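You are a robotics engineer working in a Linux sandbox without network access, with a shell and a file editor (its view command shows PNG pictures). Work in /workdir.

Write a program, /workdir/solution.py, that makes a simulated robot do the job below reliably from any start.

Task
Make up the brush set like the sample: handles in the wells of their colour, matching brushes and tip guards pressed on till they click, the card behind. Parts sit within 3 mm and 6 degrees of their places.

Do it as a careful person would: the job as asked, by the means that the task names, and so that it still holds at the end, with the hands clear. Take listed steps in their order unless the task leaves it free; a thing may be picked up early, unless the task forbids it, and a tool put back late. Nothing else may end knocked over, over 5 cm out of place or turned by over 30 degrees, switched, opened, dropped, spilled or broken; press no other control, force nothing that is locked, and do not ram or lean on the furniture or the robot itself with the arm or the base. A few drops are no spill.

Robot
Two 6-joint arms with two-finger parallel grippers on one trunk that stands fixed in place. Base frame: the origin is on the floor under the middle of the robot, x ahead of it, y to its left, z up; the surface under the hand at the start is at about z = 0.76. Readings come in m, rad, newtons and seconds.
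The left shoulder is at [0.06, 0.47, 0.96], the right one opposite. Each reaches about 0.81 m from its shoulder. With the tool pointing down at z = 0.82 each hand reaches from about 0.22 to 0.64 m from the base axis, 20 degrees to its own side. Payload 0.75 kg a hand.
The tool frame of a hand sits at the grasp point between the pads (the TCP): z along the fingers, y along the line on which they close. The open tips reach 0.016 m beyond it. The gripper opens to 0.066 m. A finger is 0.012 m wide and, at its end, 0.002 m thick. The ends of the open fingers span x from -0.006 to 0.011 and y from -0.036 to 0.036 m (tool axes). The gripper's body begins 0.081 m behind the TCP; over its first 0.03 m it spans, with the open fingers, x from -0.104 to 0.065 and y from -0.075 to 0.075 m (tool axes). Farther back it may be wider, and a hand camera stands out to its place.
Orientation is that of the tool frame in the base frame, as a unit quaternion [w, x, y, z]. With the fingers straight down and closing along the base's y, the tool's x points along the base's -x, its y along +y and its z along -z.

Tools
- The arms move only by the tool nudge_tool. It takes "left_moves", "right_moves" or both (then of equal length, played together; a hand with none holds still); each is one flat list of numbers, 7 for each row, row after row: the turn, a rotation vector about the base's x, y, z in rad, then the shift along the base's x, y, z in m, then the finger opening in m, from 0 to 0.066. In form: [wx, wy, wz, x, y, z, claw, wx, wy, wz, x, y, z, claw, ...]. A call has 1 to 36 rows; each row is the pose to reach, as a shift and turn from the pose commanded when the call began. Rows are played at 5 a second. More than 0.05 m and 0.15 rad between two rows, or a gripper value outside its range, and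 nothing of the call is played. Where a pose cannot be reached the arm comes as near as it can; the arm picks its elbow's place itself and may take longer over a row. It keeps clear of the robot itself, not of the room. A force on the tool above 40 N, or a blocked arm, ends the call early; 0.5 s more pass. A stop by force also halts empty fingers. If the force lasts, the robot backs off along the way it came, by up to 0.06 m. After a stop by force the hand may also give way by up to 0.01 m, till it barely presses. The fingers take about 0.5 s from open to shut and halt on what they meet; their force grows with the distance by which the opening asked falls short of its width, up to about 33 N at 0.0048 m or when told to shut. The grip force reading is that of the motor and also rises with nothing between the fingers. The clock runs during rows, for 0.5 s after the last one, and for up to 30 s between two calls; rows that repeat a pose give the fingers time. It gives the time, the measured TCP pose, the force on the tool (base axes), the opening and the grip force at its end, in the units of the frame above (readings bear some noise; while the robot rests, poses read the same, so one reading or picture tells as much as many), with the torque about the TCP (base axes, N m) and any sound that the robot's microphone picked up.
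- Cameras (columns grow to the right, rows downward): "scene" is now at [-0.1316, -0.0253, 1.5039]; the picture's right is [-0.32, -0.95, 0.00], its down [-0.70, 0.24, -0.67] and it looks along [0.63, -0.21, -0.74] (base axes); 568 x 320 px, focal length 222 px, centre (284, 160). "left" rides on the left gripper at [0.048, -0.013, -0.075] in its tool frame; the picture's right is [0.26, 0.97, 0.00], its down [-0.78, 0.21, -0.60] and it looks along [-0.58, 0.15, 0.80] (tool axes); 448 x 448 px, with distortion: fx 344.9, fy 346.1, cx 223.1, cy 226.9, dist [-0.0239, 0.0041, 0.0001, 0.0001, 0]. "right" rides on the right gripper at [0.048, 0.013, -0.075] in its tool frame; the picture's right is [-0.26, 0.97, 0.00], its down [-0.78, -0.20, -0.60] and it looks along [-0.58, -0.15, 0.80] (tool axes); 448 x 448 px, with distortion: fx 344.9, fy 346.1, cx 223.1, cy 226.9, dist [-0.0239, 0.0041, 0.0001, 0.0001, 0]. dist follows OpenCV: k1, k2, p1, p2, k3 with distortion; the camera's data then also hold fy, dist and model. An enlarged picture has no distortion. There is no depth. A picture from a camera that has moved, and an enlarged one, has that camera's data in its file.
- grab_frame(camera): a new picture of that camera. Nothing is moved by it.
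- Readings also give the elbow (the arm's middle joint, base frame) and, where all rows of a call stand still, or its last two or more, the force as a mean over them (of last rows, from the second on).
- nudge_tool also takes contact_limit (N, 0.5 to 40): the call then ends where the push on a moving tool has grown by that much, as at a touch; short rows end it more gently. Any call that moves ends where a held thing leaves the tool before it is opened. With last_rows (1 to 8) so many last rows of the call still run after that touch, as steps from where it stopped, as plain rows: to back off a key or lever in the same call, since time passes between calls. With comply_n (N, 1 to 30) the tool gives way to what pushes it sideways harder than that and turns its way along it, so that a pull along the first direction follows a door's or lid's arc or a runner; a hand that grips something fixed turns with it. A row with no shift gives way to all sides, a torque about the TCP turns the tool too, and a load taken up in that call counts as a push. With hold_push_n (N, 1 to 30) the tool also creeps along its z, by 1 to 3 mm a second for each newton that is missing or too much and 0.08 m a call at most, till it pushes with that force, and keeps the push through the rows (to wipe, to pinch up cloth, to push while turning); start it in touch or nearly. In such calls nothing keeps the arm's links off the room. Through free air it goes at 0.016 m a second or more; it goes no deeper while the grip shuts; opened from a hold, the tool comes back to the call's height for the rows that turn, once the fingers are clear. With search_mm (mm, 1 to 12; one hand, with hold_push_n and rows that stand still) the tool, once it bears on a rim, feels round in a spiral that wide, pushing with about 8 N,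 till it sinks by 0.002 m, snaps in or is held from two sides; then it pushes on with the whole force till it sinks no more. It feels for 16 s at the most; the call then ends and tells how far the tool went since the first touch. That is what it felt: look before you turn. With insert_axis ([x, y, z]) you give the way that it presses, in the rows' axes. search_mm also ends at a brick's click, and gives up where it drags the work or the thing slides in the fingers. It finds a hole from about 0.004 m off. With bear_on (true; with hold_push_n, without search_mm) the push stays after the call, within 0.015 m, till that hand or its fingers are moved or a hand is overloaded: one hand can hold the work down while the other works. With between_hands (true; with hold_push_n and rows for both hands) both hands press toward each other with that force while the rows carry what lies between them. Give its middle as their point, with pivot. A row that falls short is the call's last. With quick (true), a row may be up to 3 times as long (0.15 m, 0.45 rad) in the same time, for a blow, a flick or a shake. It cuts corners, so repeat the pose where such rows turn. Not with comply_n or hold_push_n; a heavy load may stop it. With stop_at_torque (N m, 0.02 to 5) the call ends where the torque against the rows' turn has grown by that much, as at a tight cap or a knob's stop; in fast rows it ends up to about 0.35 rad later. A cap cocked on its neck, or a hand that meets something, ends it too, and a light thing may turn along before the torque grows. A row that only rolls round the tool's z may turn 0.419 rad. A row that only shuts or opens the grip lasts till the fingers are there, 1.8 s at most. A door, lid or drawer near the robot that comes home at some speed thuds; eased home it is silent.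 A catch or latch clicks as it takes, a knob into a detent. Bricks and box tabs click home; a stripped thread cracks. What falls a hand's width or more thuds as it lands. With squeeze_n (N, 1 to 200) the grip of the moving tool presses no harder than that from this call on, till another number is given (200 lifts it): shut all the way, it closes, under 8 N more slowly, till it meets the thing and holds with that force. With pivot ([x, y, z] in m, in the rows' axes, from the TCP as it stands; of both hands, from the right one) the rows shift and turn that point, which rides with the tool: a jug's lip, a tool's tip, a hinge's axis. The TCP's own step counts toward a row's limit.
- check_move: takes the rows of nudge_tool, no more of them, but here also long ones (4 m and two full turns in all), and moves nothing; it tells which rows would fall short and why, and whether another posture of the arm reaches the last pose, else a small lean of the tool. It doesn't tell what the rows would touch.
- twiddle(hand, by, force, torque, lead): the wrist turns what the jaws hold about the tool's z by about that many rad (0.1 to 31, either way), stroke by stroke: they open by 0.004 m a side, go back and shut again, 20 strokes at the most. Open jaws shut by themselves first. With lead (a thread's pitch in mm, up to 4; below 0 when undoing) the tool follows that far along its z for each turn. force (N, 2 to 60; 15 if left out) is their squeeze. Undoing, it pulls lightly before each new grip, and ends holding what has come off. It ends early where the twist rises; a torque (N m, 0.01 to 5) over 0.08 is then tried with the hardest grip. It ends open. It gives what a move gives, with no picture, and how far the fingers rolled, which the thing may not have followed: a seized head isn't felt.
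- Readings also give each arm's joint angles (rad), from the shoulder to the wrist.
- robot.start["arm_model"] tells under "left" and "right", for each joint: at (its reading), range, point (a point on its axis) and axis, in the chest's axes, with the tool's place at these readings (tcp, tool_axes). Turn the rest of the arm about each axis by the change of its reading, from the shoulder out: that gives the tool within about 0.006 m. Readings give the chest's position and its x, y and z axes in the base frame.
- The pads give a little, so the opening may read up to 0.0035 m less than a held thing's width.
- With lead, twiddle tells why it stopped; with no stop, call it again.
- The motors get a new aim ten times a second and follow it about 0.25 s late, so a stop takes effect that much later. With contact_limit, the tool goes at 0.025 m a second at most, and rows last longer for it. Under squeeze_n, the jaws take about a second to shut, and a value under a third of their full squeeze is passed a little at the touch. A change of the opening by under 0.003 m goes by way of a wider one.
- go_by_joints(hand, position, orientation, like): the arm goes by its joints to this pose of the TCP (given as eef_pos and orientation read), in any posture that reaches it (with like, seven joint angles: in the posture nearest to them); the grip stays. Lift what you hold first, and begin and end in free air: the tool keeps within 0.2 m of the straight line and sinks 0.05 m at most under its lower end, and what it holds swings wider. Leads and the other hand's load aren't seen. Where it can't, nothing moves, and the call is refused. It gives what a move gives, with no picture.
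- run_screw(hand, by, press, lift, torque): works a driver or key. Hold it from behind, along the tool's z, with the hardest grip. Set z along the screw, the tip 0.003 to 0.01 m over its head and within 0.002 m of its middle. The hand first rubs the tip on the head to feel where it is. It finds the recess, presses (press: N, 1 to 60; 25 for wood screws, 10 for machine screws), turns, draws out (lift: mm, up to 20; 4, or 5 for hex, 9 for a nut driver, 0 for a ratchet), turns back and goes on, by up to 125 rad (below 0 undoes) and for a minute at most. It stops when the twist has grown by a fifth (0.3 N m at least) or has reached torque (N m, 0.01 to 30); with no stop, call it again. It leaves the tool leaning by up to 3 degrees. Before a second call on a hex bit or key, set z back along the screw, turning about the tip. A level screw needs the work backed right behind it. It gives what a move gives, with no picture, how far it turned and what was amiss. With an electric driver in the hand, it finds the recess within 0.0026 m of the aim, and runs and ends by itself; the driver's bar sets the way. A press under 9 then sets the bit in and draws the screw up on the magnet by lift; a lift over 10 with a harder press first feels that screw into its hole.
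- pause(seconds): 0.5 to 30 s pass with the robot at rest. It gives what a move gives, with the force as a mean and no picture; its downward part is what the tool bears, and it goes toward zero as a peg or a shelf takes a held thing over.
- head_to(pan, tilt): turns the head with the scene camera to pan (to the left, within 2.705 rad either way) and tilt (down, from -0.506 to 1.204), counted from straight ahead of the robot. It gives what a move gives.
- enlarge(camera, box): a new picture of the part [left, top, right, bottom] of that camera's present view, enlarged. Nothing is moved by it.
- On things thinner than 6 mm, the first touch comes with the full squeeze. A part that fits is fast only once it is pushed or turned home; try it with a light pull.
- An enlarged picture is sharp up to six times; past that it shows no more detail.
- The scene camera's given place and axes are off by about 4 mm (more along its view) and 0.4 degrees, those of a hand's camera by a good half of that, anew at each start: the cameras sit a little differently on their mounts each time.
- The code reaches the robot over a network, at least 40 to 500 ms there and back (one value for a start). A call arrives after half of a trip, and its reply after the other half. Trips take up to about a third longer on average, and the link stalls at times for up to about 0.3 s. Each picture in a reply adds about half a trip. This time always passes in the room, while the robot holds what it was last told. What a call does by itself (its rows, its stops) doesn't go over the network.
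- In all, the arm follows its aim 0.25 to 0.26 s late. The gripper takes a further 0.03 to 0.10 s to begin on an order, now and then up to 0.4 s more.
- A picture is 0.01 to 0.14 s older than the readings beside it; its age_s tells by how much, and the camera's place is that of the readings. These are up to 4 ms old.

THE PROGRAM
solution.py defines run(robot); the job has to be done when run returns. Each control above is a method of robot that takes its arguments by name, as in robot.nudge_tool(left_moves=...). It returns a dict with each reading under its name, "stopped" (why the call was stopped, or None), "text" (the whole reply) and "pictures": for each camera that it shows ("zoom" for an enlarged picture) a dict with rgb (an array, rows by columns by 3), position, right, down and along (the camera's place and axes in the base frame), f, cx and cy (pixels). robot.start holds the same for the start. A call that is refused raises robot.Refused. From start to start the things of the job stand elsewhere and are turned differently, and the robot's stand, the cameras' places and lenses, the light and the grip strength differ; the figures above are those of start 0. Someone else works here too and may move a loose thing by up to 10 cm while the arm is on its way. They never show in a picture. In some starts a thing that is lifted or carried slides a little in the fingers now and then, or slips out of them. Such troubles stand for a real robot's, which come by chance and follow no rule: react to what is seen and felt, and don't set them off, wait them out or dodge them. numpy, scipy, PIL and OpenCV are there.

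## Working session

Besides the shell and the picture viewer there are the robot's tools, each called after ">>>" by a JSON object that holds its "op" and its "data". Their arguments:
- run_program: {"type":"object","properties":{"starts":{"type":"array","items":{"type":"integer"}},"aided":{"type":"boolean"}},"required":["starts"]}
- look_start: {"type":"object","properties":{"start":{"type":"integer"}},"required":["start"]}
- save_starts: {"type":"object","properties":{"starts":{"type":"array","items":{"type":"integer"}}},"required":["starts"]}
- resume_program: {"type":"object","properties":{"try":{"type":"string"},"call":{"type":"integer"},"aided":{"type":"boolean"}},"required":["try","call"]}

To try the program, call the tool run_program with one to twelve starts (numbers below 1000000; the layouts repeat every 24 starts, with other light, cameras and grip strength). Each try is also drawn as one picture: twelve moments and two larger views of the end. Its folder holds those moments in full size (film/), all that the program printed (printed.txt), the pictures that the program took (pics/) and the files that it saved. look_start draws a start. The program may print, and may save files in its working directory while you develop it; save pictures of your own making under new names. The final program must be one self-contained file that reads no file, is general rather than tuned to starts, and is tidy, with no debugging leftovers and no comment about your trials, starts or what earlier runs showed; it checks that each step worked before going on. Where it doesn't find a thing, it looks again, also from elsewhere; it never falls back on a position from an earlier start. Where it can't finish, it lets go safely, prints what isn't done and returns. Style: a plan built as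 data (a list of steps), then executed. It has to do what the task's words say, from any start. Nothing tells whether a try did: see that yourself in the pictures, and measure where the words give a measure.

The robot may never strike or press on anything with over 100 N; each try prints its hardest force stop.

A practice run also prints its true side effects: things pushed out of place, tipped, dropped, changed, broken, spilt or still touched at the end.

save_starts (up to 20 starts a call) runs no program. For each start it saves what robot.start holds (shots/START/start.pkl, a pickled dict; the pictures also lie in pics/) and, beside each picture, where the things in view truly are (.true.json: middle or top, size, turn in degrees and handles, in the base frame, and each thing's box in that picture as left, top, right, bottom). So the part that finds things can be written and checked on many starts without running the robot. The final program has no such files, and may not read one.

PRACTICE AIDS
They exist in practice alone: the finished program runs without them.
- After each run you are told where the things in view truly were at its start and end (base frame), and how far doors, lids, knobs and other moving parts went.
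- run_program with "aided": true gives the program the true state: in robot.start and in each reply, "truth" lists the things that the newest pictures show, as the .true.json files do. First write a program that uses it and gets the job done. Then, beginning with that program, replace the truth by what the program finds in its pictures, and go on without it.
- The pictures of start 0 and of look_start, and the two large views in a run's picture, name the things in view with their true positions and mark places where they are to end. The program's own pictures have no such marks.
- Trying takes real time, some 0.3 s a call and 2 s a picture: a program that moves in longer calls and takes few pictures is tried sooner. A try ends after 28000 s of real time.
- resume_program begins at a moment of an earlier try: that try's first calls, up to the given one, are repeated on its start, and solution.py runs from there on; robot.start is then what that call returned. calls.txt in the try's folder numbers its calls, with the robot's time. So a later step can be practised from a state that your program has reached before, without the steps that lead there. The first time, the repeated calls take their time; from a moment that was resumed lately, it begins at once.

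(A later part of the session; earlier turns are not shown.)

```bash
cd /workdir; cat src/a_geometry.py src/b_arm.py src/c_vision.py
```

```text
import copy
from collections import namedtuple
from contextlib import suppress

import numpy as np
import cv2
from scipy.optimize import least_squares
from scipy.spatial.transform import Rotation

MM = 0.001
DEG = np.pi / 180
UP = np.array([0.0, 0.0, 1.0])
UNITS = np.repeat([MM, DEG], 3)


class Setback(Exception):
    """A step did not work out and may be tried again."""


class Stopped(Setback):
    """An arm did not get to the end of its move."""


# ---------------------------------------------------------------- geometry

def norm(v):
    return float(np.linalg.norm(v))


def unit(v):
    return np.asarray(v, float) / max(norm(v), 1e-12)


def wrap(angle):
    return (angle + np.pi) % (2 * np.pi) - np.pi


def turn(vector):
    return cv2.Rodrigues(np.asarray(vector, float))[0]


def turn_of(matrix):
    return Rotation.from_matrix(matrix).as_rotvec()


def turn_between(a, b):
    """The shortest rotation vector that takes direction a to direction b."""
    axis = np.cross(a, b)
    return unit(axis) * np.arctan2(norm(axis), np.dot(a, b))


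def about(axis, angle):
    """Rotation matrices about a coordinate axis, for an angle or an array of them."""
    angle = np.asarray(angle, float)
    i, j = (axis + 1) % 3, (axis + 2) % 3
    out = np.zeros(angle.shape + (3, 3))
    out[..., axis, axis] = 1
    out[..., i, i] = out[..., j, j] = np.cos(angle)
    out[..., j, i] = np.sin(angle)
    out[..., i, j] = -np.sin(angle)
    return out


def frame(rotation=np.eye(3), place=(0, 0, 0)):
    out = np.eye(4)
    out[:3, :3], out[:3, 3] = rotation, place
    return out


def level(x, y, z, yaw=0.0):
    return frame(about(2, yaw), (x, y, z))


def yaw_of(pose):
    return float(np.arctan2(pose[1, 0], pose[0, 0]))


def inverse(pose):
    return frame(pose[:3, :3].T, -pose[:3, :3].T @ pose[:3, 3])


def carry(pose, points):
    return np.asarray(points, float) @ pose[:3, :3].T + pose[:3, 3]


def shifted(pose, by):
    return frame(pose[:3, :3], pose[:3, 3] + by)


def twisted(pose, twist):
    """The pose shifted by twist[:3] and turned about its own origin by twist[3:]."""
    return frame(turn(twist[3:]) @ pose[:3, :3], pose[:3, 3] + twist[:3])


def twist_to(pose, goal):
    return np.r_[goal[:3, 3] - pose[:3, 3], turn_of(goal[:3, :3] @ pose[:3, :3].T)]


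def tool_axes(heading, tilt, flipped=False):
    """Fingers down, then swung by tilt to point toward heading; they close level."""
    return (about(2, heading) @ about(1, -tilt) @ np.diag([-1.0, 1.0, -1.0])
            @ about(2, np.pi * flipped))


# ---------------------------------------------------------------- the arms

JOINTS = [0, 1, 3, 4, 5, 6]          # of the seven readings, the third is no joint
UPPER_ARM, ELBOW_BEND, FOREARM, HAND = 0.3059, 0.1974, 0.3, 0.1997
DEAD_BAND = np.array([5, 12, 6, 5, 7, 5]) * 1e-3     # rad that friction holds each joint
LAG = np.array([3.5, 12, 5.5, 4, 4.5, 3]) * 1e-3      # rad that it stops short of its aim
STIFFNESS = np.array([100, 265, 227, 20, 110, 10])    # N m for each rad that a joint is off its aim
FULL_OPEN = 0.066


class Arm:
    """Kinematics and driver of one arm. Poses are true ones: readings plus joint offsets."""

    def __init__(self, link, side):
        model = link.start["arm_model"][side]
        self.link, self.side = link, side
        self.sign = 1 if side == "right" else -1
        self.shoulder = np.add(model["point"][1], link.reply["chest position"])
        self.limits = np.array(model["range"])[JOINTS]
        self.offsets = np.zeros(6)
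        self.mount_error = np.zeros(6)
        self.given_mount = inverse(self.read_pose) @ given_pose(link.start["pictures"][side])
        self.opening = min(self.width, FULL_OPEN)
        self.held = self.taken_at = None      # (part, its pose in the tool frame), and a posture
        self.rest()
        self.commanded, self.synced = self.read_pose, False

    def reading(self, name):
        return self.link.reply[f"{self.side}_{name}"]

    @property
    def read_joints(self):
        return np.array(self.reading("joint angles"))[JOINTS]

    @property
    def read_pose(self):
        rotation = Rotation.from_quat(np.roll(self.reading("orientation"), -1))
        return frame(rotation.as_matrix(), self.reading("eef_pos"))

    @property
    def width(self):
        return self.reading("grip_width")

    @property
    def grips(self):
        """Whether the fingers are shut on something."""
        return self.opening == 0 and self.width > 0.8 * MM

    @property
    def joints(self):
        return self.read_joints + self.offsets

    @property
    def pose(self):
        return self.correction(self.read_joints, self.offsets) @ self.read_pose

    @property
    def mount(self):
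        return self.given_mount @ twisted(np.eye(4), self.mount_error)

    def correction(self, read_joints, offsets):
        return self.forward(read_joints + offsets) @ inverse(self.forward(read_joints))

    def chain(self, q):
        """Elbow, wrist and tool pose for joint angles, or for an array of them."""
        q = np.asarray(q, float)
        swing = about(2, self.sign * q[..., 0])
        elbow = self.shoulder + (swing @ about(1, q[..., 1] + ELBOW_BEND))[..., 2] * UPPER_ARM
        fore = swing @ about(1, q[..., 1] + q[..., 2])
        wrist = elbow + fore[..., 2] * FOREARM
        tool = np.zeros(q.shape[:-1] + (4, 4))
        tool[..., :3, :3] = (fore @ about(2, self.sign * q[..., 3]) @ about(1, q[..., 4])
                             @ about(2, self.sign * q[..., 5]))
        tool[..., :3, 3] = wrist + tool[..., :3, 2] * HAND
        tool[..., 3, 3] = 1
        return elbow, wrist, tool

    def forward(self, q):
        return self.chain(q)[2]

    def postures(self, pose):
        """The joint angles, within their limits, that give a tool pose."""
        reach = pose[:3, 3] - pose[:3, 2] * HAND - self.shoulder
        span = norm(reach)
        if not 0.05 < span < UPPER_ARM + FOREARM - 2 * MM:
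            return []
        swing = np.arctan2(reach[1], reach[0])
        at_shoulder = np.arccos((UPPER_ARM ** 2 + span ** 2 - FOREARM ** 2) / (2 * UPPER_ARM * span))
        at_elbow = np.arccos((UPPER_ARM ** 2 + FOREARM ** 2 - span ** 2) / (2 * UPPER_ARM * FOREARM))
        upper = np.arccos(reach[2] / span) - at_shoulder
        fore = upper + np.pi - at_elbow
        m = (about(2, swing) @ about(1, fore)).T @ pose[:3, :3]
        out = []
        for s in (1, -1):
            q = np.array([self.sign * swing, upper - ELBOW_BEND, fore - upper + ELBOW_BEND,
                          self.sign * np.arctan2(s * m[1, 2], s * m[0, 2]),
                          s * np.arccos(np.clip(m[2, 2], -1, 1)),
                          self.sign * np.arctan2(s * m[2, 1], -s * m[2, 0])])
            if self.allows(q):
                out.append(q)
        return out

    def allows(self, q):
        read = q - self.offsets
        return np.all((read > self.limits[:, 0] + 0.06) & (read < self.limits[:, 1] - 0.06))

    def posture_near(self, pose, near):
        found = self.postures(pose)
        return min(found, key=lambda q: norm(q - near)) if found else None

    def line(self, q, goal, step=0.01):
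        """Postures along the straight way from posture q to a tool pose, or None."""
        start = self.forward(q)
        twist = twist_to(start, goal)
        count = int(max(norm(twist[:3]) / step, norm(twist[3:]) / 0.08)) + 1
        out = []
        for i in range(1, count + 1):
            following = self.posture_near(twisted(start, twist * i / count), q)
            if following is None or np.abs(following - q).max() > 0.4:
                return None
            out.append(following)
            q = following
        return out

    def jacobian(self, q):
        poses = self.forward(q + np.vstack([np.zeros(6), np.eye(6) * 1e-5]))
        return np.array([twist_to(poses[0], pose) for pose in poses[1:]]).T / 1e-5

    def aim_for(self, q):
        """The pose to command so that the arm, for all its sag and friction, rests in posture q."""
        elbow, wrist, _ = self.chain(q)
        sag = np.zeros(6)
        sag[1] = 0.043 * norm((wrist - self.shoulder)[:2])
        sag[2] = 0.022 * norm((wrist - elbow)[:2])
        return self.forward(q - self.offsets - sag + LAG * self.sense + self.trim + self.push)

    def play(self, postures, pushes=None, **options):
        """Plays postures as rows, with further rows between them where steps are too long."""
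        aims = [self.commanded]
        for i, q in enumerate(postures):
            self.sense = np.clip(self.sense + 4 * (q - self.target) / DEAD_BAND, -1, 1)
            self.target, self.push = q, self.push if pushes is None else pushes[i]
            twist = twist_to(aims[-1], self.aim_for(q))
            count = int(max(norm(twist[:3]) / 0.048, norm(twist[3:]) / 0.145)) + 1
            aims += [twisted(aims[-1], twist * k / count) for k in range(1, count + 1)]
        for first in range(1, len(aims), 36):
            rows = []
            for aim in aims[first:first + 36]:
                twist = twist_to(self.commanded, aim)
                rows += [*twist[3:], *twist[:3], self.opening]
            reply = self.link.call("nudge_tool", **{f"{self.side}_moves": [float(x) for x in rows]},
                                   **options)
            self.commanded = aim
            if reply["stopped"]:
                self.lose_aim()
                raise Stopped(f"the {self.side} arm was stopped: {reply['stopped']}")
            if "out of reach" in reply["text"] and norm(twist_to(self.read_pose, aim) / UNITS) > 20:
                self.lose_aim()
                raise Stopped(f"the {self.side} arm could not follow")
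        if np.abs(self.joints - self.target).max() > 0.5:
            self.lose_aim()
            raise Stopped(f"the {self.side} arm has taken another posture")

    def rest(self):
        """Takes the posture that the arm is in for the one that it should be in."""
        self.target, (self.trim, self.sense, self.push) = self.joints, np.zeros((3, 6))

    def lose_aim(self):
        """After a move that ended early, guesses the commanded pose from where the arm is."""
        self.rest()
        self.commanded, self.synced = self.aim_for(self.target), False

    def follow(self, way, speed=1.0, **options):
        """Moves through a list of postures, easing in and out; speed 1 is the fastest."""
        way = np.vstack([self.target, way])
        way = np.vstack([np.linspace(a, b, 4, endpoint=False) for a, b in zip(way, way[1:])] + [way[-1]])
        poses = self.forward(way)
        steps = np.abs([twist_to(a, b) for a, b in zip(poses, poses[1:])])
        effort = np.max([np.linalg.norm(steps[:, :3], axis=1) / 0.04,
                         np.linalg.norm(steps[:, 3:], axis=1) / 0.12,
                         np.abs(np.diff(way, axis=0)).max(1) / 0.13], 0) / speed
        done = np.r_[0, np.cumsum(effort + 1e-9)]
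        count = int(done[-1]) + 2
        pace = np.minimum(1, np.minimum(np.arange(1, count + 1), np.arange(count, 0, -1)) / 2)
        marks = np.cumsum(pace) / pace.sum() * done[-1]
        self.play(np.array([np.interp(marks, done, joint) for joint in way.T]).T, **options)

    def glide(self, pose, speed=0.4, **options):
        way = self.line(self.target, pose)
        if way is None:
            raise Setback(f"the {self.side} arm cannot go straight there")
        self.follow(way, speed, **options)

    def settle(self, pose, back=UP, tolerance=0.6 * MM, tries=5):
        """Comes to a pose from one side, with a better aim each time, till it rests there.

        Every joint arrives the way that it turns when the tool goes on from there, so that
        friction holds it back by the same amount each time and in the move that follows.
        """
        q = self.posture_near(pose, self.target)
        if q is None:
            raise Setback(f"out of the {self.side} arm's reach")
        jacobian = self.jacobian(q)
        lead = np.linalg.solve(jacobian, np.r_[back * 0.007, 0, 0, 0])
        lead = np.where(lead < 0, -1, 1) * np.maximum(np.abs(lead), 1.4 * DEAD_BAND)
        if norm(self.forward(self.target)[:3, 3] - pose[:3, 3]) > 0.025:
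            self.glide(self.forward(q + lead), 0.6)
        for attempt in range(tries):
            self.play([q + lead * share for share in (1, 1, 0.6, 0.25, 0, 0)])
            miss = twist_to(self.pose, pose)
            self.link.trace("settle", self.side, attempt, -miss[:3] / MM, (self.joints - q) * 1e3, self.trim * 1e3, np.sign(lead))
            if norm(miss[:3] - 0.7 * back * (miss[:3] @ back)) < tolerance:
                break
            self.trim = self.trim + np.linalg.solve(jacobian, miss) * max(0.3, 0.6 / (attempt + 1))

    def press(self, force, point):
        """Presses straight down at a point with so many newtons, by aiming beyond the posture."""
        load = np.array([0, 0, -force])
        lever = point - self.forward(self.target)[:3, 3]
        push = self.jacobian(self.target).T @ np.r_[load, np.cross(lever, load)] / STIFFNESS
        steps = int(abs(push[1] - self.push[1]) / 0.009) + 1
        pushes = [*np.linspace(self.push, push, steps + 1)[1:], push]
        self.play([self.target] * len(pushes), pushes)

    def grip(self, opening, **options):
        self.opening = float(np.clip(opening, 0, FULL_OPEN))
        self.play([self.target] * 3, **options)

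    def jump(self, q):
        """Goes to a posture by the joints; this also makes the commanded pose known."""
        self.rest()
        aim = self.aim_for(q)
        self.link.call("go_by_joints", hand=self.side, position=aim[:3, 3].tolist(),
                       orientation=np.roll(Rotation.from_matrix(aim[:3, :3]).as_quat(), 1).tolist(),
                       like=np.insert(q - self.offsets, 2, 0.0).tolist())
        self.commanded, self.target, self.synced = aim, q, True


class Link:
    """The robot, with its newest readings."""

    def __init__(self, robot):
        self.robot, self.start, self.reply = robot, robot.start, robot.start
        self.clicks = 0

    def trace(self, *what):
        pass

    def call(self, name, **arguments):
        try:
            reply = getattr(self.robot, name)(**arguments)
        except self.robot.Refused as refusal:
            raise Setback(f"{name} was refused: {refusal}") from None
        if "left_eef_pos" in reply:
            self.reply = reply
        self.clicks += any(f"heard: {sound}" in reply["text"] for sound in ("snap", "click"))
        return reply


# ---------------------------------------------------------------- pictures

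COLOURS = ("red", "yellow", "green", "blue")
PALEST = 0.35          # the least vividness that a glossy surface has


def given_pose(data):
    left, _, right = np.linalg.svd(np.array([data["right"], data["down"], data["along"]], float).T)
    return frame(left @ right, data["position"])


def vividness(rgb, colour):
    """How strongly pixels show a colour; above 1 they have it for sure."""
    r, g, b = np.moveaxis(np.asarray(rgb, np.float32), -1, 0)
    if colour == "red":
        return np.minimum((r - g) / (0.4 * r + 4), (r - b) / (0.42 * r + 4)) * (g - b < 0.27 * (r - b))
    if colour == "yellow":
        return (g - b) / (0.46 * g + 5) * ((g > 0.57 * r) & (g < 1.05 * r))
    if colour == "green":
        return np.minimum(g - r, g - b) / (0.2 * g + 4)
    if colour == "blue":
        return np.minimum((b - r) / (0.28 * b + 4), (b - g) / (0.17 * b + 3))
    return np.minimum((b - r) / (0.2 * b + 4), (g - r) / (0.15 * g + 1))      # the card's dark blue band


class Picture:
    def __init__(self, data, pose):
        self.rgb = np.ascontiguousarray(data["rgb"], np.uint8)
        self.values = self.rgb.astype(np.float32)
        self.size = np.array(self.rgb.shape[1::-1])
        self.given, self.pose = given_pose(data), pose
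        self.focal = np.array([data["f"], data.get("fy", data["f"])], float)
        self.centre = np.array([data["cx"], data["cy"]], float)
        self.dist = np.array(data.get("dist", np.zeros(2)), float)
        self.masks = {}
        self.covered = np.zeros(self.rgb.shape[:2], np.uint8)

    def project(self, points):
        local = carry(inverse(self.pose), points)
        flat = local[..., :2] / np.maximum(local[..., 2:], 0.01)
        r2 = np.minimum((flat ** 2).sum(-1, keepdims=True), 1.5)
        return flat * (1 + self.dist[0] * r2 + self.dist[1] * r2 ** 2) * self.focal + self.centre

    def rays(self, pixels):
        flat = bent = (np.asarray(pixels, float) - self.centre) / self.focal
        for _ in range(3):
            r2 = (flat ** 2).sum(-1, keepdims=True)
            flat = bent / (1 + self.dist[0] * r2 + self.dist[1] * r2 ** 2)
        return np.concatenate([flat, np.ones_like(r2)], -1) @ self.pose[:3, :3].T

    def at_height(self, pixels, z):
        rays, eye = self.rays(pixels), self.pose[:3, 3]
        return eye + rays * (z - eye[2]) / np.minimum(rays[..., 2:], -1e-3)

    def shows(self, pixels, border=2):
        inside = np.clip(pixels, border, self.size - 1 - border)
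        return np.all(inside == pixels, -1) & (self.covered[tuple(inside.astype(int).T[::-1])] == 0)

    def behind(self, bodies):
        """The picture with convex bodies, each a set of points, marked as covering it."""
        out = copy.copy(self)
        out.covered = self.covered.copy()
        for points in bodies:
            pixels = np.clip(self.project(points), -5000, 5000).astype(np.int32)
            if carry(inverse(self.pose), points)[:, 2].min() > 0:
                cv2.fillConvexPoly(out.covered, cv2.convexHull(pixels), 1)
        return out

    def sample(self, pixels):
        pixels = pixels.astype(np.float32)
        return cv2.remap(self.values, pixels[..., 0], pixels[..., 1], cv2.INTER_LINEAR,
                         borderMode=cv2.BORDER_REPLICATE)

    def mask(self, colour):
        if colour not in self.masks:
            self.masks[colour] = vividness(cv2.GaussianBlur(self.values, (0, 0), 0.6), colour) > 1
        return self.masks[colour]

    def scale(self, point):
        """Pixels to a metre at a point."""
        return self.focal[0] / max((point - self.pose[:3, 3]) @ self.pose[:3, 2], 0.02)

    def edges(self, pixels, normals, colour, reach, gloss):
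        """How far along each outward normal the colour ends, and where it was found to.

        A shiny rim may hide the colour for the last gloss pixels. With no colour, any edge will do.
        """
        steps = np.arange(-2 * int(reach + gloss + 3), 2 * int(reach + 3) + 1) / 2
        profile = self.sample(pixels[:, None] + normals[:, None] * steps[:, None])
        slope = np.linalg.norm(np.roll(profile, -1, 1) - np.roll(profile, 1, 1), axis=-1)
        score = slope * (np.abs(steps) <= reach)
        if colour:
            vivid = vividness(profile, colour)
            coloured = vivid > np.clip(0.7 * np.percentile(vivid, 90, axis=1, keepdims=True), PALEST, 1)
            score *= np.any([np.roll(coloured, k, 1) for k in range(4, 5 + int(2 * gloss))], 0)
            score *= ~np.roll(coloured, -4, 1)
        else:
            score = np.minimum(score, 30 + 0.05 * score) * (slope >= np.maximum(np.roll(slope, 1, 1), np.roll(slope, -1, 1)))
            slope = np.minimum(slope, 30 + 0.05 * slope)
        best = (score / (1 + (steps / reach) ** 2)).argmax(1)
        rows = np.arange(len(best))[:, None]
        around = np.clip(best[:, None] + np.arange(-3, 4), 0, len(steps) - 1)
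        peak = score[rows[:, 0], best]
        weights = np.maximum(slope[rows, around] - 0.4 * peak[:, None], 0) + 1e-9
        return (weights * steps[around]).sum(1) / weights.sum(1), peak > 8


def circle(radius, centre, count=48):
    angles = np.arange(count) * 2 * np.pi / count
    return np.c_[np.cos(angles), np.sin(angles), 0 * angles] * radius + centre


def fit_edges(pic, pose, spread, borders, first_reach=2.5 * MM):
    """Fits a pose to colour edges.

    spread is the covariance of the pose's twist; borders(pic, pose) lists (colour, points,
    next points), each pair a short piece of edge with the colour on its right in the picture.
    Returns the pose, the picture's information about it and the share of the edges that fit.
    """
    prior, start = np.linalg.inv(spread), pose
    information, share = np.zeros((6, 6)), 0.0
    scale = pic.scale(pose[:3, 3])
    for least, span in ((4, first_reach), (3, 1.2 * MM), (2, 0.6 * MM), (2, 0.5 * MM)):
        reach = max(least, span * scale)
        points, normals, targets, count = [], [], [], 0
        for colour, here, there in borders(pic, pose):
            pixels = pic.project(carry(pose, here))
            along = pic.project(carry(pose, there)) - pixels
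            normal = along[:, ::-1] * [1, -1] / (np.linalg.norm(along, axis=1, keepdims=True) + 1e-9)
            pixels, here = pixels + along / 2, (here + there) / 2
            seen = pic.shows(pixels, 4)
            if seen.any():
                offset, found = pic.edges(pixels[seen], normal[seen], colour, reach, 0.7 * MM * scale)
                points.append(here[seen][found])
                normals.append(normal[seen][found])
                targets.append((pixels[seen] + normal[seen] * offset[:, None])[found])
                count += int(seen.sum())
        if sum(map(len, points)) < 10:
            return start, np.zeros((6, 6)), 0.0
        points, normals, targets = np.vstack(points), np.vstack(normals), np.vstack(targets)
        noise = max(0.35, reach / 5)
        swell, unsure = 0.0, 0.3 + 0.06 * MM * scale       # blur and gloss shift all edges alike
        for _ in range(4):
            world = carry(pose, points)
            pixels = pic.project(world)
            miss = ((targets - pixels) * normals).sum(1)
            push = np.stack([((pic.project(world + d) - pixels) * normals).sum(1) / 1e-5
                             for d in np.eye(3) * 1e-5], 1)
            rows = np.c_[push, np.cross(world - pose[:3, 3], push)]
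            weights = 1 / (1 + ((miss - swell) / (1.5 * noise)) ** 2) ** 2 / (4 * noise ** 2)
            total, alike = weights.sum() + unsure ** -2, weights @ rows
            swell = weights @ miss / total
            information = rows.T @ (rows * weights[:, None]) - np.outer(alike, alike) / total
            pull = rows.T @ (weights * (miss - swell)) + prior @ twist_to(pose, start)
            pose = twisted(pose, np.linalg.solve(information + prior, pull))
        share = float((np.abs(miss) < max(0.9, 0.3 * MM * scale)).sum() / count)
    return pose, information, share


def likely_shifts(pic, pose, spread, point, most):
    """A grid of the shifts in the picture that a point of an unsure pose may have.

    Also returns how unlikely each is, and the matrix that turns a shift into the pose's twist.
    """
    push = (pic.project(point + np.eye(3) * 1e-5) - pic.project(point)).T / 1e-5
    push = push @ np.c_[np.eye(3), -np.cross(np.eye(3), point - pose[:3, 3])]
    seen = push @ spread @ push.T + 4 * np.eye(2)
    span = np.minimum(3.5 * np.sqrt(np.diag(seen)), most).astype(int)
    shifts = np.stack(np.meshgrid(*(np.arange(-s, s + 1) for s in span)), -1)
    return shifts, (shifts @ np.linalg.inv(seen) * shifts).sum(-1), spread @ push.T @ np.linalg.inv(seen)


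def line_up(pic, pose, spread, colour, outlines, hiding=()):
    """Shifts a pose till its outlines in the picture cover the likeliest patch of its colour.

    The bodies in hiding lie in front of it and shift with it.
    """
    points, pixels = (np.vstack(v) for v in zip(*outlines))
    middle = carry(pose, points.mean(0))
    shifts, costs, twists = likely_shifts(pic, pose, spread, middle, 250)
    band = int(max(2, 2.5 * MM * pic.scale(middle)))
    corner = np.floor(pixels.min(0)).astype(int) - band
    if np.ptp(pixels, axis=0).max() > 2 * pic.size.max():
        return pose
    shape = np.zeros(np.ceil(pixels.max(0) - corner).astype(int)[::-1] + band + 1, np.uint8)
    for _, outline in outlines:
        cv2.fillConvexPoly(shape, np.round(outline - corner).astype(np.int32), 1)
    template = 2.0 * shape - cv2.dilate(shape, np.ones((2 * band + 1,) * 2))
    for body in hiding:
        cv2.fillConvexPoly(template, cv2.convexHull((pic.project(body) - corner).astype(np.int32)), 0)
    span = shifts[-1, -1]
    votes = ((pic.mask(colour) - 0.35) * (pic.covered == 0)).astype(np.float32)
    window = cv2.warpAffine(votes, np.c_[np.eye(2), span - corner],
                            tuple(int(v) for v in np.array(shape.shape[::-1]) + 2 * span))
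    match = cv2.matchTemplate(window, template.astype(np.float32), cv2.TM_CCORR) / shape.sum()
    return twisted(pose, twists @ shifts.reshape(-1, 2)[(match - 0.015 * costs).argmax()])


def snap_to_edges(pic, poses, spread, borders):
    """Of some poses, each free to shift across the picture, the one whose borders lie on edges best."""
    blurred, best = cv2.GaussianBlur(pic.values, (0, 0), 1.0), (-np.inf, poses[0])
    slopes = np.stack([cv2.Sobel(blurred, cv2.CV_32F, *order) / 8 for order in ((1, 0), (0, 1))], -1)
    for rank, pose in enumerate(poses):
        (_, here, there), = borders(pic, pose)
        pixels = pic.project(carry(pose, here))
        normals = (pic.project(carry(pose, there)) - pixels)[:, ::-1] * [1, -1]
        shown = pic.shows(pixels, 4)
        if shown.sum() > 20:
            pixels, normals = pixels[shown], normals[shown] / np.linalg.norm(normals[shown], axis=1)[:, None]
            shifts, costs, twists = likely_shifts(pic, pose, spread, carry(pose, here.mean(0)), 25)
            shifts, costs = shifts.reshape(-1, 2), costs.ravel()
            at = np.clip(np.round(pixels + shifts[:, None]).astype(int), 0, pic.size - 1)
            across = np.linalg.norm((slopes[at[..., 1], at[..., 0]] * normals[:, None]).sum(-1), axis=-1)
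            match = np.minimum(across / 8, 1).mean(1) - 0.01 * costs - 0.002 * rank
            if match.max() > best[0]:
                best = match.max(), twisted(pose, twists @ shifts[match.argmax()])
    return best[1]


def spread_of(shift, turns):
    return np.diag(np.r_[np.ones(3) * shift, np.ones(3) * turns] ** 2)
```

```bash
cd /workdir; cat src/d_stand.py src/e_parts.py src/f_room.py
```

```text
# ---------------------------------------------------------------- the stand

TABLE, BOARD = 0.76, 0.769
STAND_TOP = TABLE + 0.036
WELLS = {colour: np.array([(i - 1.5) * 0.048, 0.0, 0.0]) for i, colour in enumerate(COLOURS)}
WELL_DEPTH, SLOT_DEPTH = 0.028, 0.021
SLOT_Y, LEDGE = 0.032, 0.007          # the slot lies in a ledge below the top, against the step
RING_OUTER, RING_INNER = 0.0175, 0.0107

# The outline of a fingertip as its hand's camera sees it: in the tool frame, with y from the pad.
FINGERTIP = np.array([(-5.6, 0.9, 2), (-1.05, -0.25, 16), (8.7, -0.25, 16), (8.7, 2.1, 16), (11.6, 8.05, 2)]) * MM
BETWEEN_TIPS = np.array([4, 0, 16]) * MM


def ring_borders(empty=COLOURS):
    def borders(pic, pose):
        out = []
        for colour in COLOURS:
            outer = circle(RING_OUTER * 1.002, WELLS[colour])[::-1]
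            out.append((colour, outer, np.roll(outer, -1, 0)))
            if colour in empty:
                hole = circle(RING_INNER * 1.002, WELLS[colour])
                out.append((colour, hole, np.roll(hole, -1, 0)))
        return out
    return borders


def ring_centres(pic, colour):
    """Middles of the closed rings of a colour, taken to lie at the height of the stand. Gloss may pale them."""
    vivid, out = vividness(cv2.GaussianBlur(pic.values, (0, 0), 0.6), colour), []
    for least in (1, 0.6, 0.35):
        contours, tree = cv2.findContours(np.uint8(vivid > least), cv2.RETR_CCOMP, cv2.CHAIN_APPROX_NONE)
        for i, contour in enumerate(contours):
            if tree[0, i, 3] >= 0 and len(contour) >= 8:
                rim = pic.at_height(contour[:, 0], STAND_TOP)
                centre = rim.mean(0)
                radii = np.linalg.norm(rim - centre, axis=1)
                if (0.008 < radii.mean() < 0.015 and radii.std() < 0.25 * radii.mean()
                        and all(norm(centre - known) > 0.01 for known in out)):
                    out.append(centre)
    return out


def find_empty_stand(pic):
    """Pose of the stand from its open rings, with the picture's information, or None."""
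    rings = [(colour, centre) for colour in COLOURS for centre in ring_centres(pic, colour)]
    best = []
    for i, (first, a) in enumerate(rings):
        for second, b in rings[i + 1:]:
            gap = WELLS[second][0] - WELLS[first][0]
            if gap > 0 and 0.8 < norm(b - a) / gap < 1.25:
                row = [(colour, c) for colour, c in rings
                       if norm(a + (b - a) * (WELLS[colour][0] - WELLS[first][0]) / gap - c) < 0.008]
                best = max(best, row, key=len)
    if len(best) < 2:
        return None
    local, seen = np.array([WELLS[colour] for colour, _ in best]), np.array([c for _, c in best])
    along = seen[-1] - seen[0]
    pose = level(0, 0, 0, np.arctan2(along[1], along[0]))
    pose[:3, 3] = (seen - carry(pose, local)).mean(0)
    pixels, loose = pic.project(seen), np.repeat([0.03, 4 * DEG], 3)
    pose = twisted(pose, least_squares(
        lambda x: np.r_[(pic.project(carry(twisted(pose, x), local)) - pixels).ravel(), x / loose],
        np.zeros(6), x_scale=loose).x)
    pose, information, share = fit_edges(pic, pose, np.diag(loose ** 2), ring_borders())
    return (pose, information) if share > 0.4 else None


def find_fingertips(arm, pic):
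    """Where the middle between the open fingertips lies in the frame of the hand's camera, or None."""
    paths = []
    for side in (1, -1):
        corners = ((FINGERTIP + (0, FULL_OPEN / 2, 0)) * (1, side, 1))[::side]
        paths += [np.linspace(a + 0.08 * (b - a), b - 0.08 * (b - a), 12)
                  for a, b in zip(corners, corners[1:]) if norm(b - a) > 5 * MM]
    outline = [(None, np.vstack([path[:-1] for path in paths]), np.vstack([path[1:] for path in paths]))]
    pic, spread = copy.copy(pic), spread_of(2.5 * MM, 0.05 * DEG)
    pic.pose, pic.covered = arm.given_mount, np.zeros_like(pic.covered)
    pose = snap_to_edges(pic, [np.eye(4)], spread, lambda *_: outline)
    pose, _, share = fit_edges(pic, pose, spread, lambda *_: outline, 1.5 * MM)
    return carry(inverse(pic.pose) @ pose, BETWEEN_TIPS) if share > 0.53 else None


def calibrate(arms, sightings, tips):
    """Joint offsets, camera mount errors and the stand's pose from sightings of the stand.

    A sighting is (camera, joint readings, the camera's given pose, the stand's pose in the
    camera's frame, the whitening matrix of that pose's twist); tips lists for each hand
    where its camera has seen the fingertips.
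    Returns the errors by camera, the stand's pose and the worst misfit.
    """
    hand_spread = np.r_[np.array([2, 1, 1, 3, 3, 4]) * DEG, [2.5 * MM] * 3, [0.25 * DEG] * 3]
    spread = np.r_[hand_spread, hand_spread, 4 * MM, 4 * MM, 8 * MM, [0.4 * DEG] * 3]
    first = sightings[0][2] @ sightings[0][3]

    def stand_of(x):
        return level(first[0, 3] + x[30], first[1, 3] + x[31], STAND_TOP, yaw_of(first) + x[32])

    def errors_of(x):
        return {"left": x[:12], "right": x[12:24], "scene": x[24:30]}

    def misfits(x):
        out = []
        for camera, joints, given, seen, whiten in sightings:
            own = errors_of(x)[camera]
            eye = given @ twisted(np.eye(4), own[-6:])
            if camera != "scene":
                eye = arms[camera].correction(joints, own[:6]) @ eye
            out.append(whiten @ twist_to(seen, inverse(eye) @ stand_of(x)))
        return np.array(out)

    def tip_misfits(x):
        return [(carry(arms[side].given_mount @ twisted(np.eye(4), errors_of(x)[side][6:]), np.median(seen, 0))
                 - BETWEEN_TIPS) / (0.35 * MM) for side, seen in tips.items() if seen]

    x = least_squares(lambda x: np.r_[misfits(x).ravel(), np.ravel(tip_misfits(x)), x[:30] / spread],
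                      np.zeros(33), x_scale=0.01, method="lm").x
    return errors_of(x), stand_of(x), float(np.linalg.norm(misfits(x), axis=1).max())


def sighting(camera, joints, pic, pose, information):
    to_camera = np.kron(np.eye(2), pic.pose[:3, :3].T)
    spread = np.linalg.inv(information + np.eye(6)) + spread_of(0.4 * MM, 0.15 * DEG)
    whiten = np.linalg.cholesky(np.linalg.inv(to_camera @ spread @ to_camera.T)).T
    return camera, joints, pic.given, inverse(pic.pose) @ pose, whiten


# ---------------------------------------------------------------- the parts

# Coloured pieces of each kind as outlines of (height, radius), in mm from the lower end.
OUTLINES = {
    "handle": [[(0, 8.2), (1.8, 10.04), (79, 10.04), (80, 9)]],
    "brush": [[(14, 6.97), (30, 6.97), (32, 5)], [(0, 2.4), (1.5, 3.88), (14, 3.88)]],
    "guard": [[(0, 5.3), (0.8, 6.06), (12.8, 6.06), (16, 2.8)]],
}
STEM = OUTLINES["handle"] + [[(80, 6.97), (96, 6.97), (98, 5)]]          # a handle with its brush on
BRISTLE_RADIUS = {"red": 7, "yellow": 10.5, "green": 14.5, "blue": 18}
PAD_MIDDLE = 2.5 * MM


class Part:
    """A handle, brush or guard: round about its z, with the origin at its lower end."""

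    def __init__(self, kind, colour, outlines=None):
        self.kind, self.colour, self.name = kind, colour, f"{colour} {kind}"
        self.pose = self.spread = None
        self.fitted = False
        self.sunk = 0.0          # how much of its lower end a socket hides
        self.doubtful = False    # whether it needs a close look before it is taken
        self.troubles = 0
        self.not_at = []         # places where a close look did not find it
        self.outlines = [np.array(outline) * MM for outline in outlines or OUTLINES[kind]]
        self.radius = self.outlines[0][:, 1].max()
        self.drums = [(o[0, 0], o[-1, 0], o[:, 1].max()) for o in self.outlines]
        if kind == "brush":
            self.drums += [(0.032, 0.134, 1.5 * MM), (0.06, 0.127, BRISTLE_RADIUS[colour] * MM)]

    def middle(self, pose):
        return carry(pose, UP * sum(self.drums[0][:2]) / 2)

    def solids(self, pose):
        return [(pose @ level(0, 0, (low + high) / 2), (0, 0, (high - low) / 2), radius)
                for low, high, radius in self.drums]

    def spheres(self):
        return np.array([(0, 0, z, radius) for low, high, radius in self.drums
                         for z in np.linspace(low + radius / 2, high - radius / 2,
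                                              int((high - low) / 0.012) + 2)])

    def bodies(self, pose):
        """What of the part stands out of its socket, as sets of points."""
        return [carry(pose, np.vstack([circle(radius + MM, (0, 0, z), 12) for z in (max(low, self.sunk), high)]))
                for low, high, radius in self.drums if high > self.sunk]

    def in_front(self, pose, eye, target):
        """Its bodies that may hide a point from an eye."""
        return [body for body in self.bodies(pose) if norm(body.mean(0) - eye) < norm(target - eye) + 0.005]

    def surround(self, pose, margin):
        """Points around the coloured pieces, to frame a picture."""
        return np.vstack([carry(pose, circle(r + margin, (0, 0, z + dz), 8))
                          for outline in self.outlines for z, r in outline for dz in (-margin, margin)])

    def hulls(self, pic, pose, above=0.0):
        """For each coloured piece, the points of its border in a picture, going clockwise."""
        out = []
        for outline in self.outlines:
            if outline[-1, 0] > above:
                points = np.vstack([circle(r, (0, 0, max(z, above))) for z, r in outline])
                pixels = pic.project(carry(pose, points)).astype(np.float32)
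                order = cv2.convexHull(pixels, returnPoints=False)[:, 0]
                out.append((points[order], pixels[order]))
        return out

    def borders(self, above=0.0):
        def borders(pic, pose):
            hulls, out = self.hulls(pic, pose, above), []
            for points, pixels in hulls:
                lengths = np.linalg.norm(np.roll(pixels, -1, 0) - pixels, axis=1)
                done = np.r_[0, np.cumsum(lengths)]
                marks = np.linspace(0, done[-1], int(np.clip(done[-1] / 3, 24, 160)))
                path = np.array([np.interp(marks, done, np.r_[c, c[0]]) for c in points.T]).T
                keep = path[:-1, 2] > (above + 0.5 * MM if above else -1)
                for other in (other for _, other in hulls if other is not pixels):
                    keep &= [cv2.pointPolygonTest(other, (float(u), float(v)), True) < -2
                             for u, v in pic.project(carry(pose, path[:-1]))]
                out.append((self.colour, path[:-1][keep], path[1:][keep]))
            return out
        return borders


class Card:
    """The card: x along its lower edge from the middle, z up, and its print toward -y."""

    kind, colour, name, radius = "card", None, "card", 1.5 * MM
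    LOW, HIGH, BAND = (-0.085, -0.0015, 0), (0.085, 0.0015, 0.115), 0.0815

    def __init__(self):
        self.pose = self.spread = None
        self.fitted, self.sunk, self.troubles = False, 0.014, 0

    def corners(self, above=0.0):
        return np.array([(x, y, z) for x in (self.LOW[0], self.HIGH[0]) for y in (self.LOW[1], self.HIGH[1])
                         for z in (above, self.HIGH[2])])

    def solids(self, pose):
        return [box(pose, self.LOW, self.HIGH)]

    def spheres(self):
        return np.array([(x, 0, z, 3 * MM) for x in np.linspace(-0.083, 0.083, 13)
                         for z in np.linspace(0.002, 0.113, 7)])

    def in_front(self, pose, eye, target):
        between = np.prod(carry(inverse(pose), [eye, target])[:, 1]) < 0
        return [carry(pose, self.corners(self.sunk))] if between else []

    def surround(self, pose, margin):
        return carry(pose, self.corners() + np.sign(self.corners() - (0, 0, 0.05)) * margin)

    def borders(self, sides=True):
        """Its outline in a picture, or just its top, and the lower edge of its band."""
        def borders(pic, pose):
            corners = self.corners(self.sunk)
            order = cv2.convexHull(pic.project(carry(pose, corners)).astype(np.float32), returnPoints=False)[:, 0]
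            lines = [(a, b) for a, b in zip(corners[order], corners[np.roll(order, -1)])
                     if norm(b - a) > 0.01 and (max if sides else min)(a[2], b[2]) > self.BAND]
            face = np.copysign(self.HIGH[1], carry(inverse(pose), pic.pose[:3, 3])[1])
            lines.append([np.array([x, face, self.BAND]) for x in (self.LOW[0], self.HIGH[0])])
            paths = [np.linspace(a, b, int(norm(b - a) / 0.003)) for a, b in lines]
            return [(None, np.vstack([p[:-1] for p in paths]), np.vstack([p[1:] for p in paths]))]
        return borders


# ---------------------------------------------------------------- keeping clear

def hand_spheres(opening):
    """Spheres (x, y, z, radius) that fill the hand and the wrist, in the tool frame."""
    out = []
    for z in np.linspace(14.5, -72, 13):
        radius = min(1 + (16 - z) / 6, 12)
        half = min(5.5 + (16 - z) * 0.355, 29.5 if z > -60 else 20) - radius
        out += [(PAD_MIDDLE / MM + across * half, side * (opening / MM / 2 + radius), z, radius)
                for across in (-1, 0, 1) for side in (-1, 1)]
    out += [(x, y, -91, 13) for x in (-9, 9) for y in range(-65, 66, 13)]
    out += [(54, y, -87, 14) for y in (-12, 12)] + [(32, 0, -90, 12), (-45, 0, -128, 18)]
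    out += [(x, y, z, 20) for x, z in ((-92, -114), (-73, -124)) for y in (-8, 8)]
    out += [(-12, 0, -120, 30), (0, 0, -160, 36), (0, 0, -200, 38)]
    return np.array(out) * MM


def finger_bodies(tool, width):
    """Corners of what a hand's camera sees of the two fingers."""
    corners = np.array([(x, width / MM / 2 + y, z) for z, xs, ys in
                        ((16, (-3, 8), (0, 2)), (-52, (-28, 31), (3, 24))) for x in xs for y in ys]) * MM
    return [carry(tool, corners * (1, side, 1)) for side in (-1, 1)]


def hand_bodies(tool):
    """Corners of the parts of a hand behind its fingers."""
    boxes = (((-20, 20), (-78, 78), (-104, -78)), ((-112, -30), (-28, 28), (-146, -94)),
             ((20, 68), (-26, 26), (-102, -73)), ((-40, 36), (-38, 38), (-240, -100)))
    return [carry(tool, np.array([(x, y, z) for x in xs for y in ys for z in zs]) * MM) for xs, ys, zs in boxes]


def box(pose, low, high):
    low, high = np.array(low, float), np.array(high, float)
    return pose @ level(*(low + high) / 2), (high - low) / 2, 0.0


def rod(start, end, radius):
    axes = turn(turn_between(UP, end - start))
    return frame(axes, (start + end) / 2), (0, 0, norm(end - start) / 2), radius


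def gaps(solids, centres, radii):
    """For each set of spheres, the least distance to solids (pose, half sizes, rounding)."""
    least = np.full(len(centres), 1.0)
    for pose, half, rounding in solids:
        beyond = np.abs((centres - pose[:3, 3]) @ pose[:3, :3]) - half
        level_gap = np.hypot(np.maximum(beyond[..., 0], 0), np.maximum(beyond[..., 1], 0)) - rounding
        gap = np.hypot(np.maximum(level_gap, 0), np.maximum(beyond[..., 2], 0))
        inside = np.minimum(np.maximum(beyond[..., 2], beyond[..., :2].max(-1) - rounding), 0)
        least = np.minimum(least, (gap + inside - radii).min(-1))
    return least


def clearance(arm, postures, solids, opening, load=None):
    """The gap between the solids and an arm, with the spheres that it carries, in each posture."""
    elbow, wrist, tool = arm.chain(np.atleast_2d(postures))
    spheres = hand_spheres(opening) if load is None else np.vstack([hand_spheres(opening), load])
    centres = spheres[:, :3] @ tool[:, :3, :3].transpose(0, 2, 1) + tool[:, None, :3, 3]
    forearm = wrist[:, None] + (elbow - wrist)[:, None] * np.linspace(0.15, 0.9, 6)[:, None]
    return gaps(solids, np.concatenate([centres, forearm], 1), np.r_[spheres[:, 3], [0.036] * 6])


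def strain(arm, q):
    """How awkward a posture is: stretched, folded, near a joint's end or with a straight wrist."""
    reach = arm.chain(q)[1] - arm.shoulder
    read = q - arm.offsets
    to_end = np.minimum(read - arm.limits[:, 0], arm.limits[:, 1] - read).min()
    return (max(0, (norm(reach) - 0.55) / 0.03) ** 2 + max(0, (0.17 - norm(reach[:2])) / 0.04) ** 2
            + max(0, (0.6 - abs(q[4])) / 0.25) ** 2 + max(0, (0.25 - to_end) / 0.15) ** 2
            + 0.1 * q[3] ** 2 + 0.05 * q[5] ** 2)


def stances(arm, tools, solids, opening, back, rise):
    """Rates tool poses at which to take or leave a thing.

    The hand has to get there from back along its fingers and from straight above. Returns
    (cost, index of the pose, posture) for those that will do, the best first.
    """
    found = []
    for index, tool in enumerate(tools):
        for q in arm.postures(tool):
            way = [q] + [arm.posture_near(shifted(tool, by * share), q)
                         for by in (-tool[:3, 2] * back, UP * rise) for share in (0.5, 1)]
            if all(p is not None and np.abs(p - q).max() < 1.0 and abs(p[4]) > 0.25 for p in way):
                found.append((index, way))
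    if not found:
        return []
    ways = np.vstack([way for _, way in found])
    flat = [pose[2, 3] + half[2] < STAND_TOP + MM and pose[2, 2] > 0.9 for pose, half, _ in solids]
    below, beside = (clearance(arm, ways, [s for s, f in zip(solids, flat) if f == wanted], opening)
                     .reshape(-1, 5).min(1) for wanted in (True, False))
    out = [(max(strain(arm, q) for q in way) + max(0, (0.022 - gap) / 0.008) ** 2, index, way[0])
           for (index, way), low, gap in zip(found, below, beside) if low > 0 and gap > 3 * MM]
    return sorted(out, key=lambda stance: stance[0])


def route(arm, start, goal, solids, opening, load, margin):
    """Postures that lead from start to goal clear of the solids, if possible by twice the margin."""
    ends = arm.forward(np.array([start, goal]))[:, :3, 3]
    at_ends = clearance(arm, [start, goal], solids, opening, load) - 1.5 * MM
    berths = {}

    def berth(a, b):
        """The least gap on the way between two postures, but for what the two ends make unavoidable."""
        key = frozenset((a.tobytes(), b.tobytes()))
        if key not in berths:
            way, least = np.linspace(a, b, int(np.abs(b - a).max() / 0.025) + 2), 1.0
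            away = np.linalg.norm(arm.forward(way)[:, None, :3, 3] - ends, axis=-1)
            unavoidable = (at_ends + 0.2 * np.maximum(away - 0.01, 0)).min(1)
            for k in (2, 0, 4, 1, 3):
                if k < len(way) and least >= margin:
                    gap = clearance(arm, way[k::5], solids, opening, load)
                    least = gap[gap < unavoidable[k::5]].min(initial=least)
            berths[key] = least
        return berths[key]

    def clear(*way, by=margin):
        return all(berth(a, b) >= by for a, b in zip(way, way[1:]))

    def escapes(q):
        tool, out = arm.forward(q), [[q]]
        inward = unit((arm.shoulder - tool[:3, 3]) * [1, 1, 0])
        for way in (UP, unit(UP - tool[:3, 2]), unit(2 * UP + inward), unit(2 * UP - inward)):
            chain = [q]
            for length in (0.03, 0.06, 0.1, 0.15, 0.21, 0.28):
                following = arm.posture_near(shifted(tool, way * length), chain[-1])
                if following is None:
                    break
                chain = chain + [following]
                out.append(chain)
        return out

    def length(way):
        return (np.abs(np.diff(way, axis=0)) * [3, 3, 3, 1, 1, 1]).max(1).sum()

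    outs, ins = ([way for way in escapes(q) if clear(*way)] for q in (start, goal))
    ways = [out + into[::-1] for out in outs for into in ins]
    high = np.array([(start[0] + goal[0]) / 2, -0.3, 1.6, 0, 0.9, 0])
    ways += [out + [high] + into[::-1] for out in outs[::2] for into in ins[::2]]
    ways.sort(key=length)
    for by, choice in ((2 * margin, ways[:200]), (margin, ways)):
        for way in choice:
            if clear(*way, by=by):
                return way[1:]
    dice = np.random.default_rng(0)
    for grown, other in [(outs, ins), (ins, outs)] * 150:
        way = grown[dice.integers(len(grown))]
        q = way[-1] + (high - way[-1]) * dice.uniform(0, 0.3) + dice.normal(0, (0.15, 0.12, 0.12, 0.4, 0.4, 0.4))
        if arm.allows(q) and strain(arm, np.r_[q[:4], 1, 0]) < 4 and clear(way[-1], q):
            grown.append(way + [q])
            for rest in sorted(other, key=lambda rest: length([q, rest[-1]]))[:2]:
                if clear(q, rest[-1]):
                    whole = grown[-1] + rest[::-1]
                    return (whole if grown is outs else whole[::-1])[1:]
    return None
```

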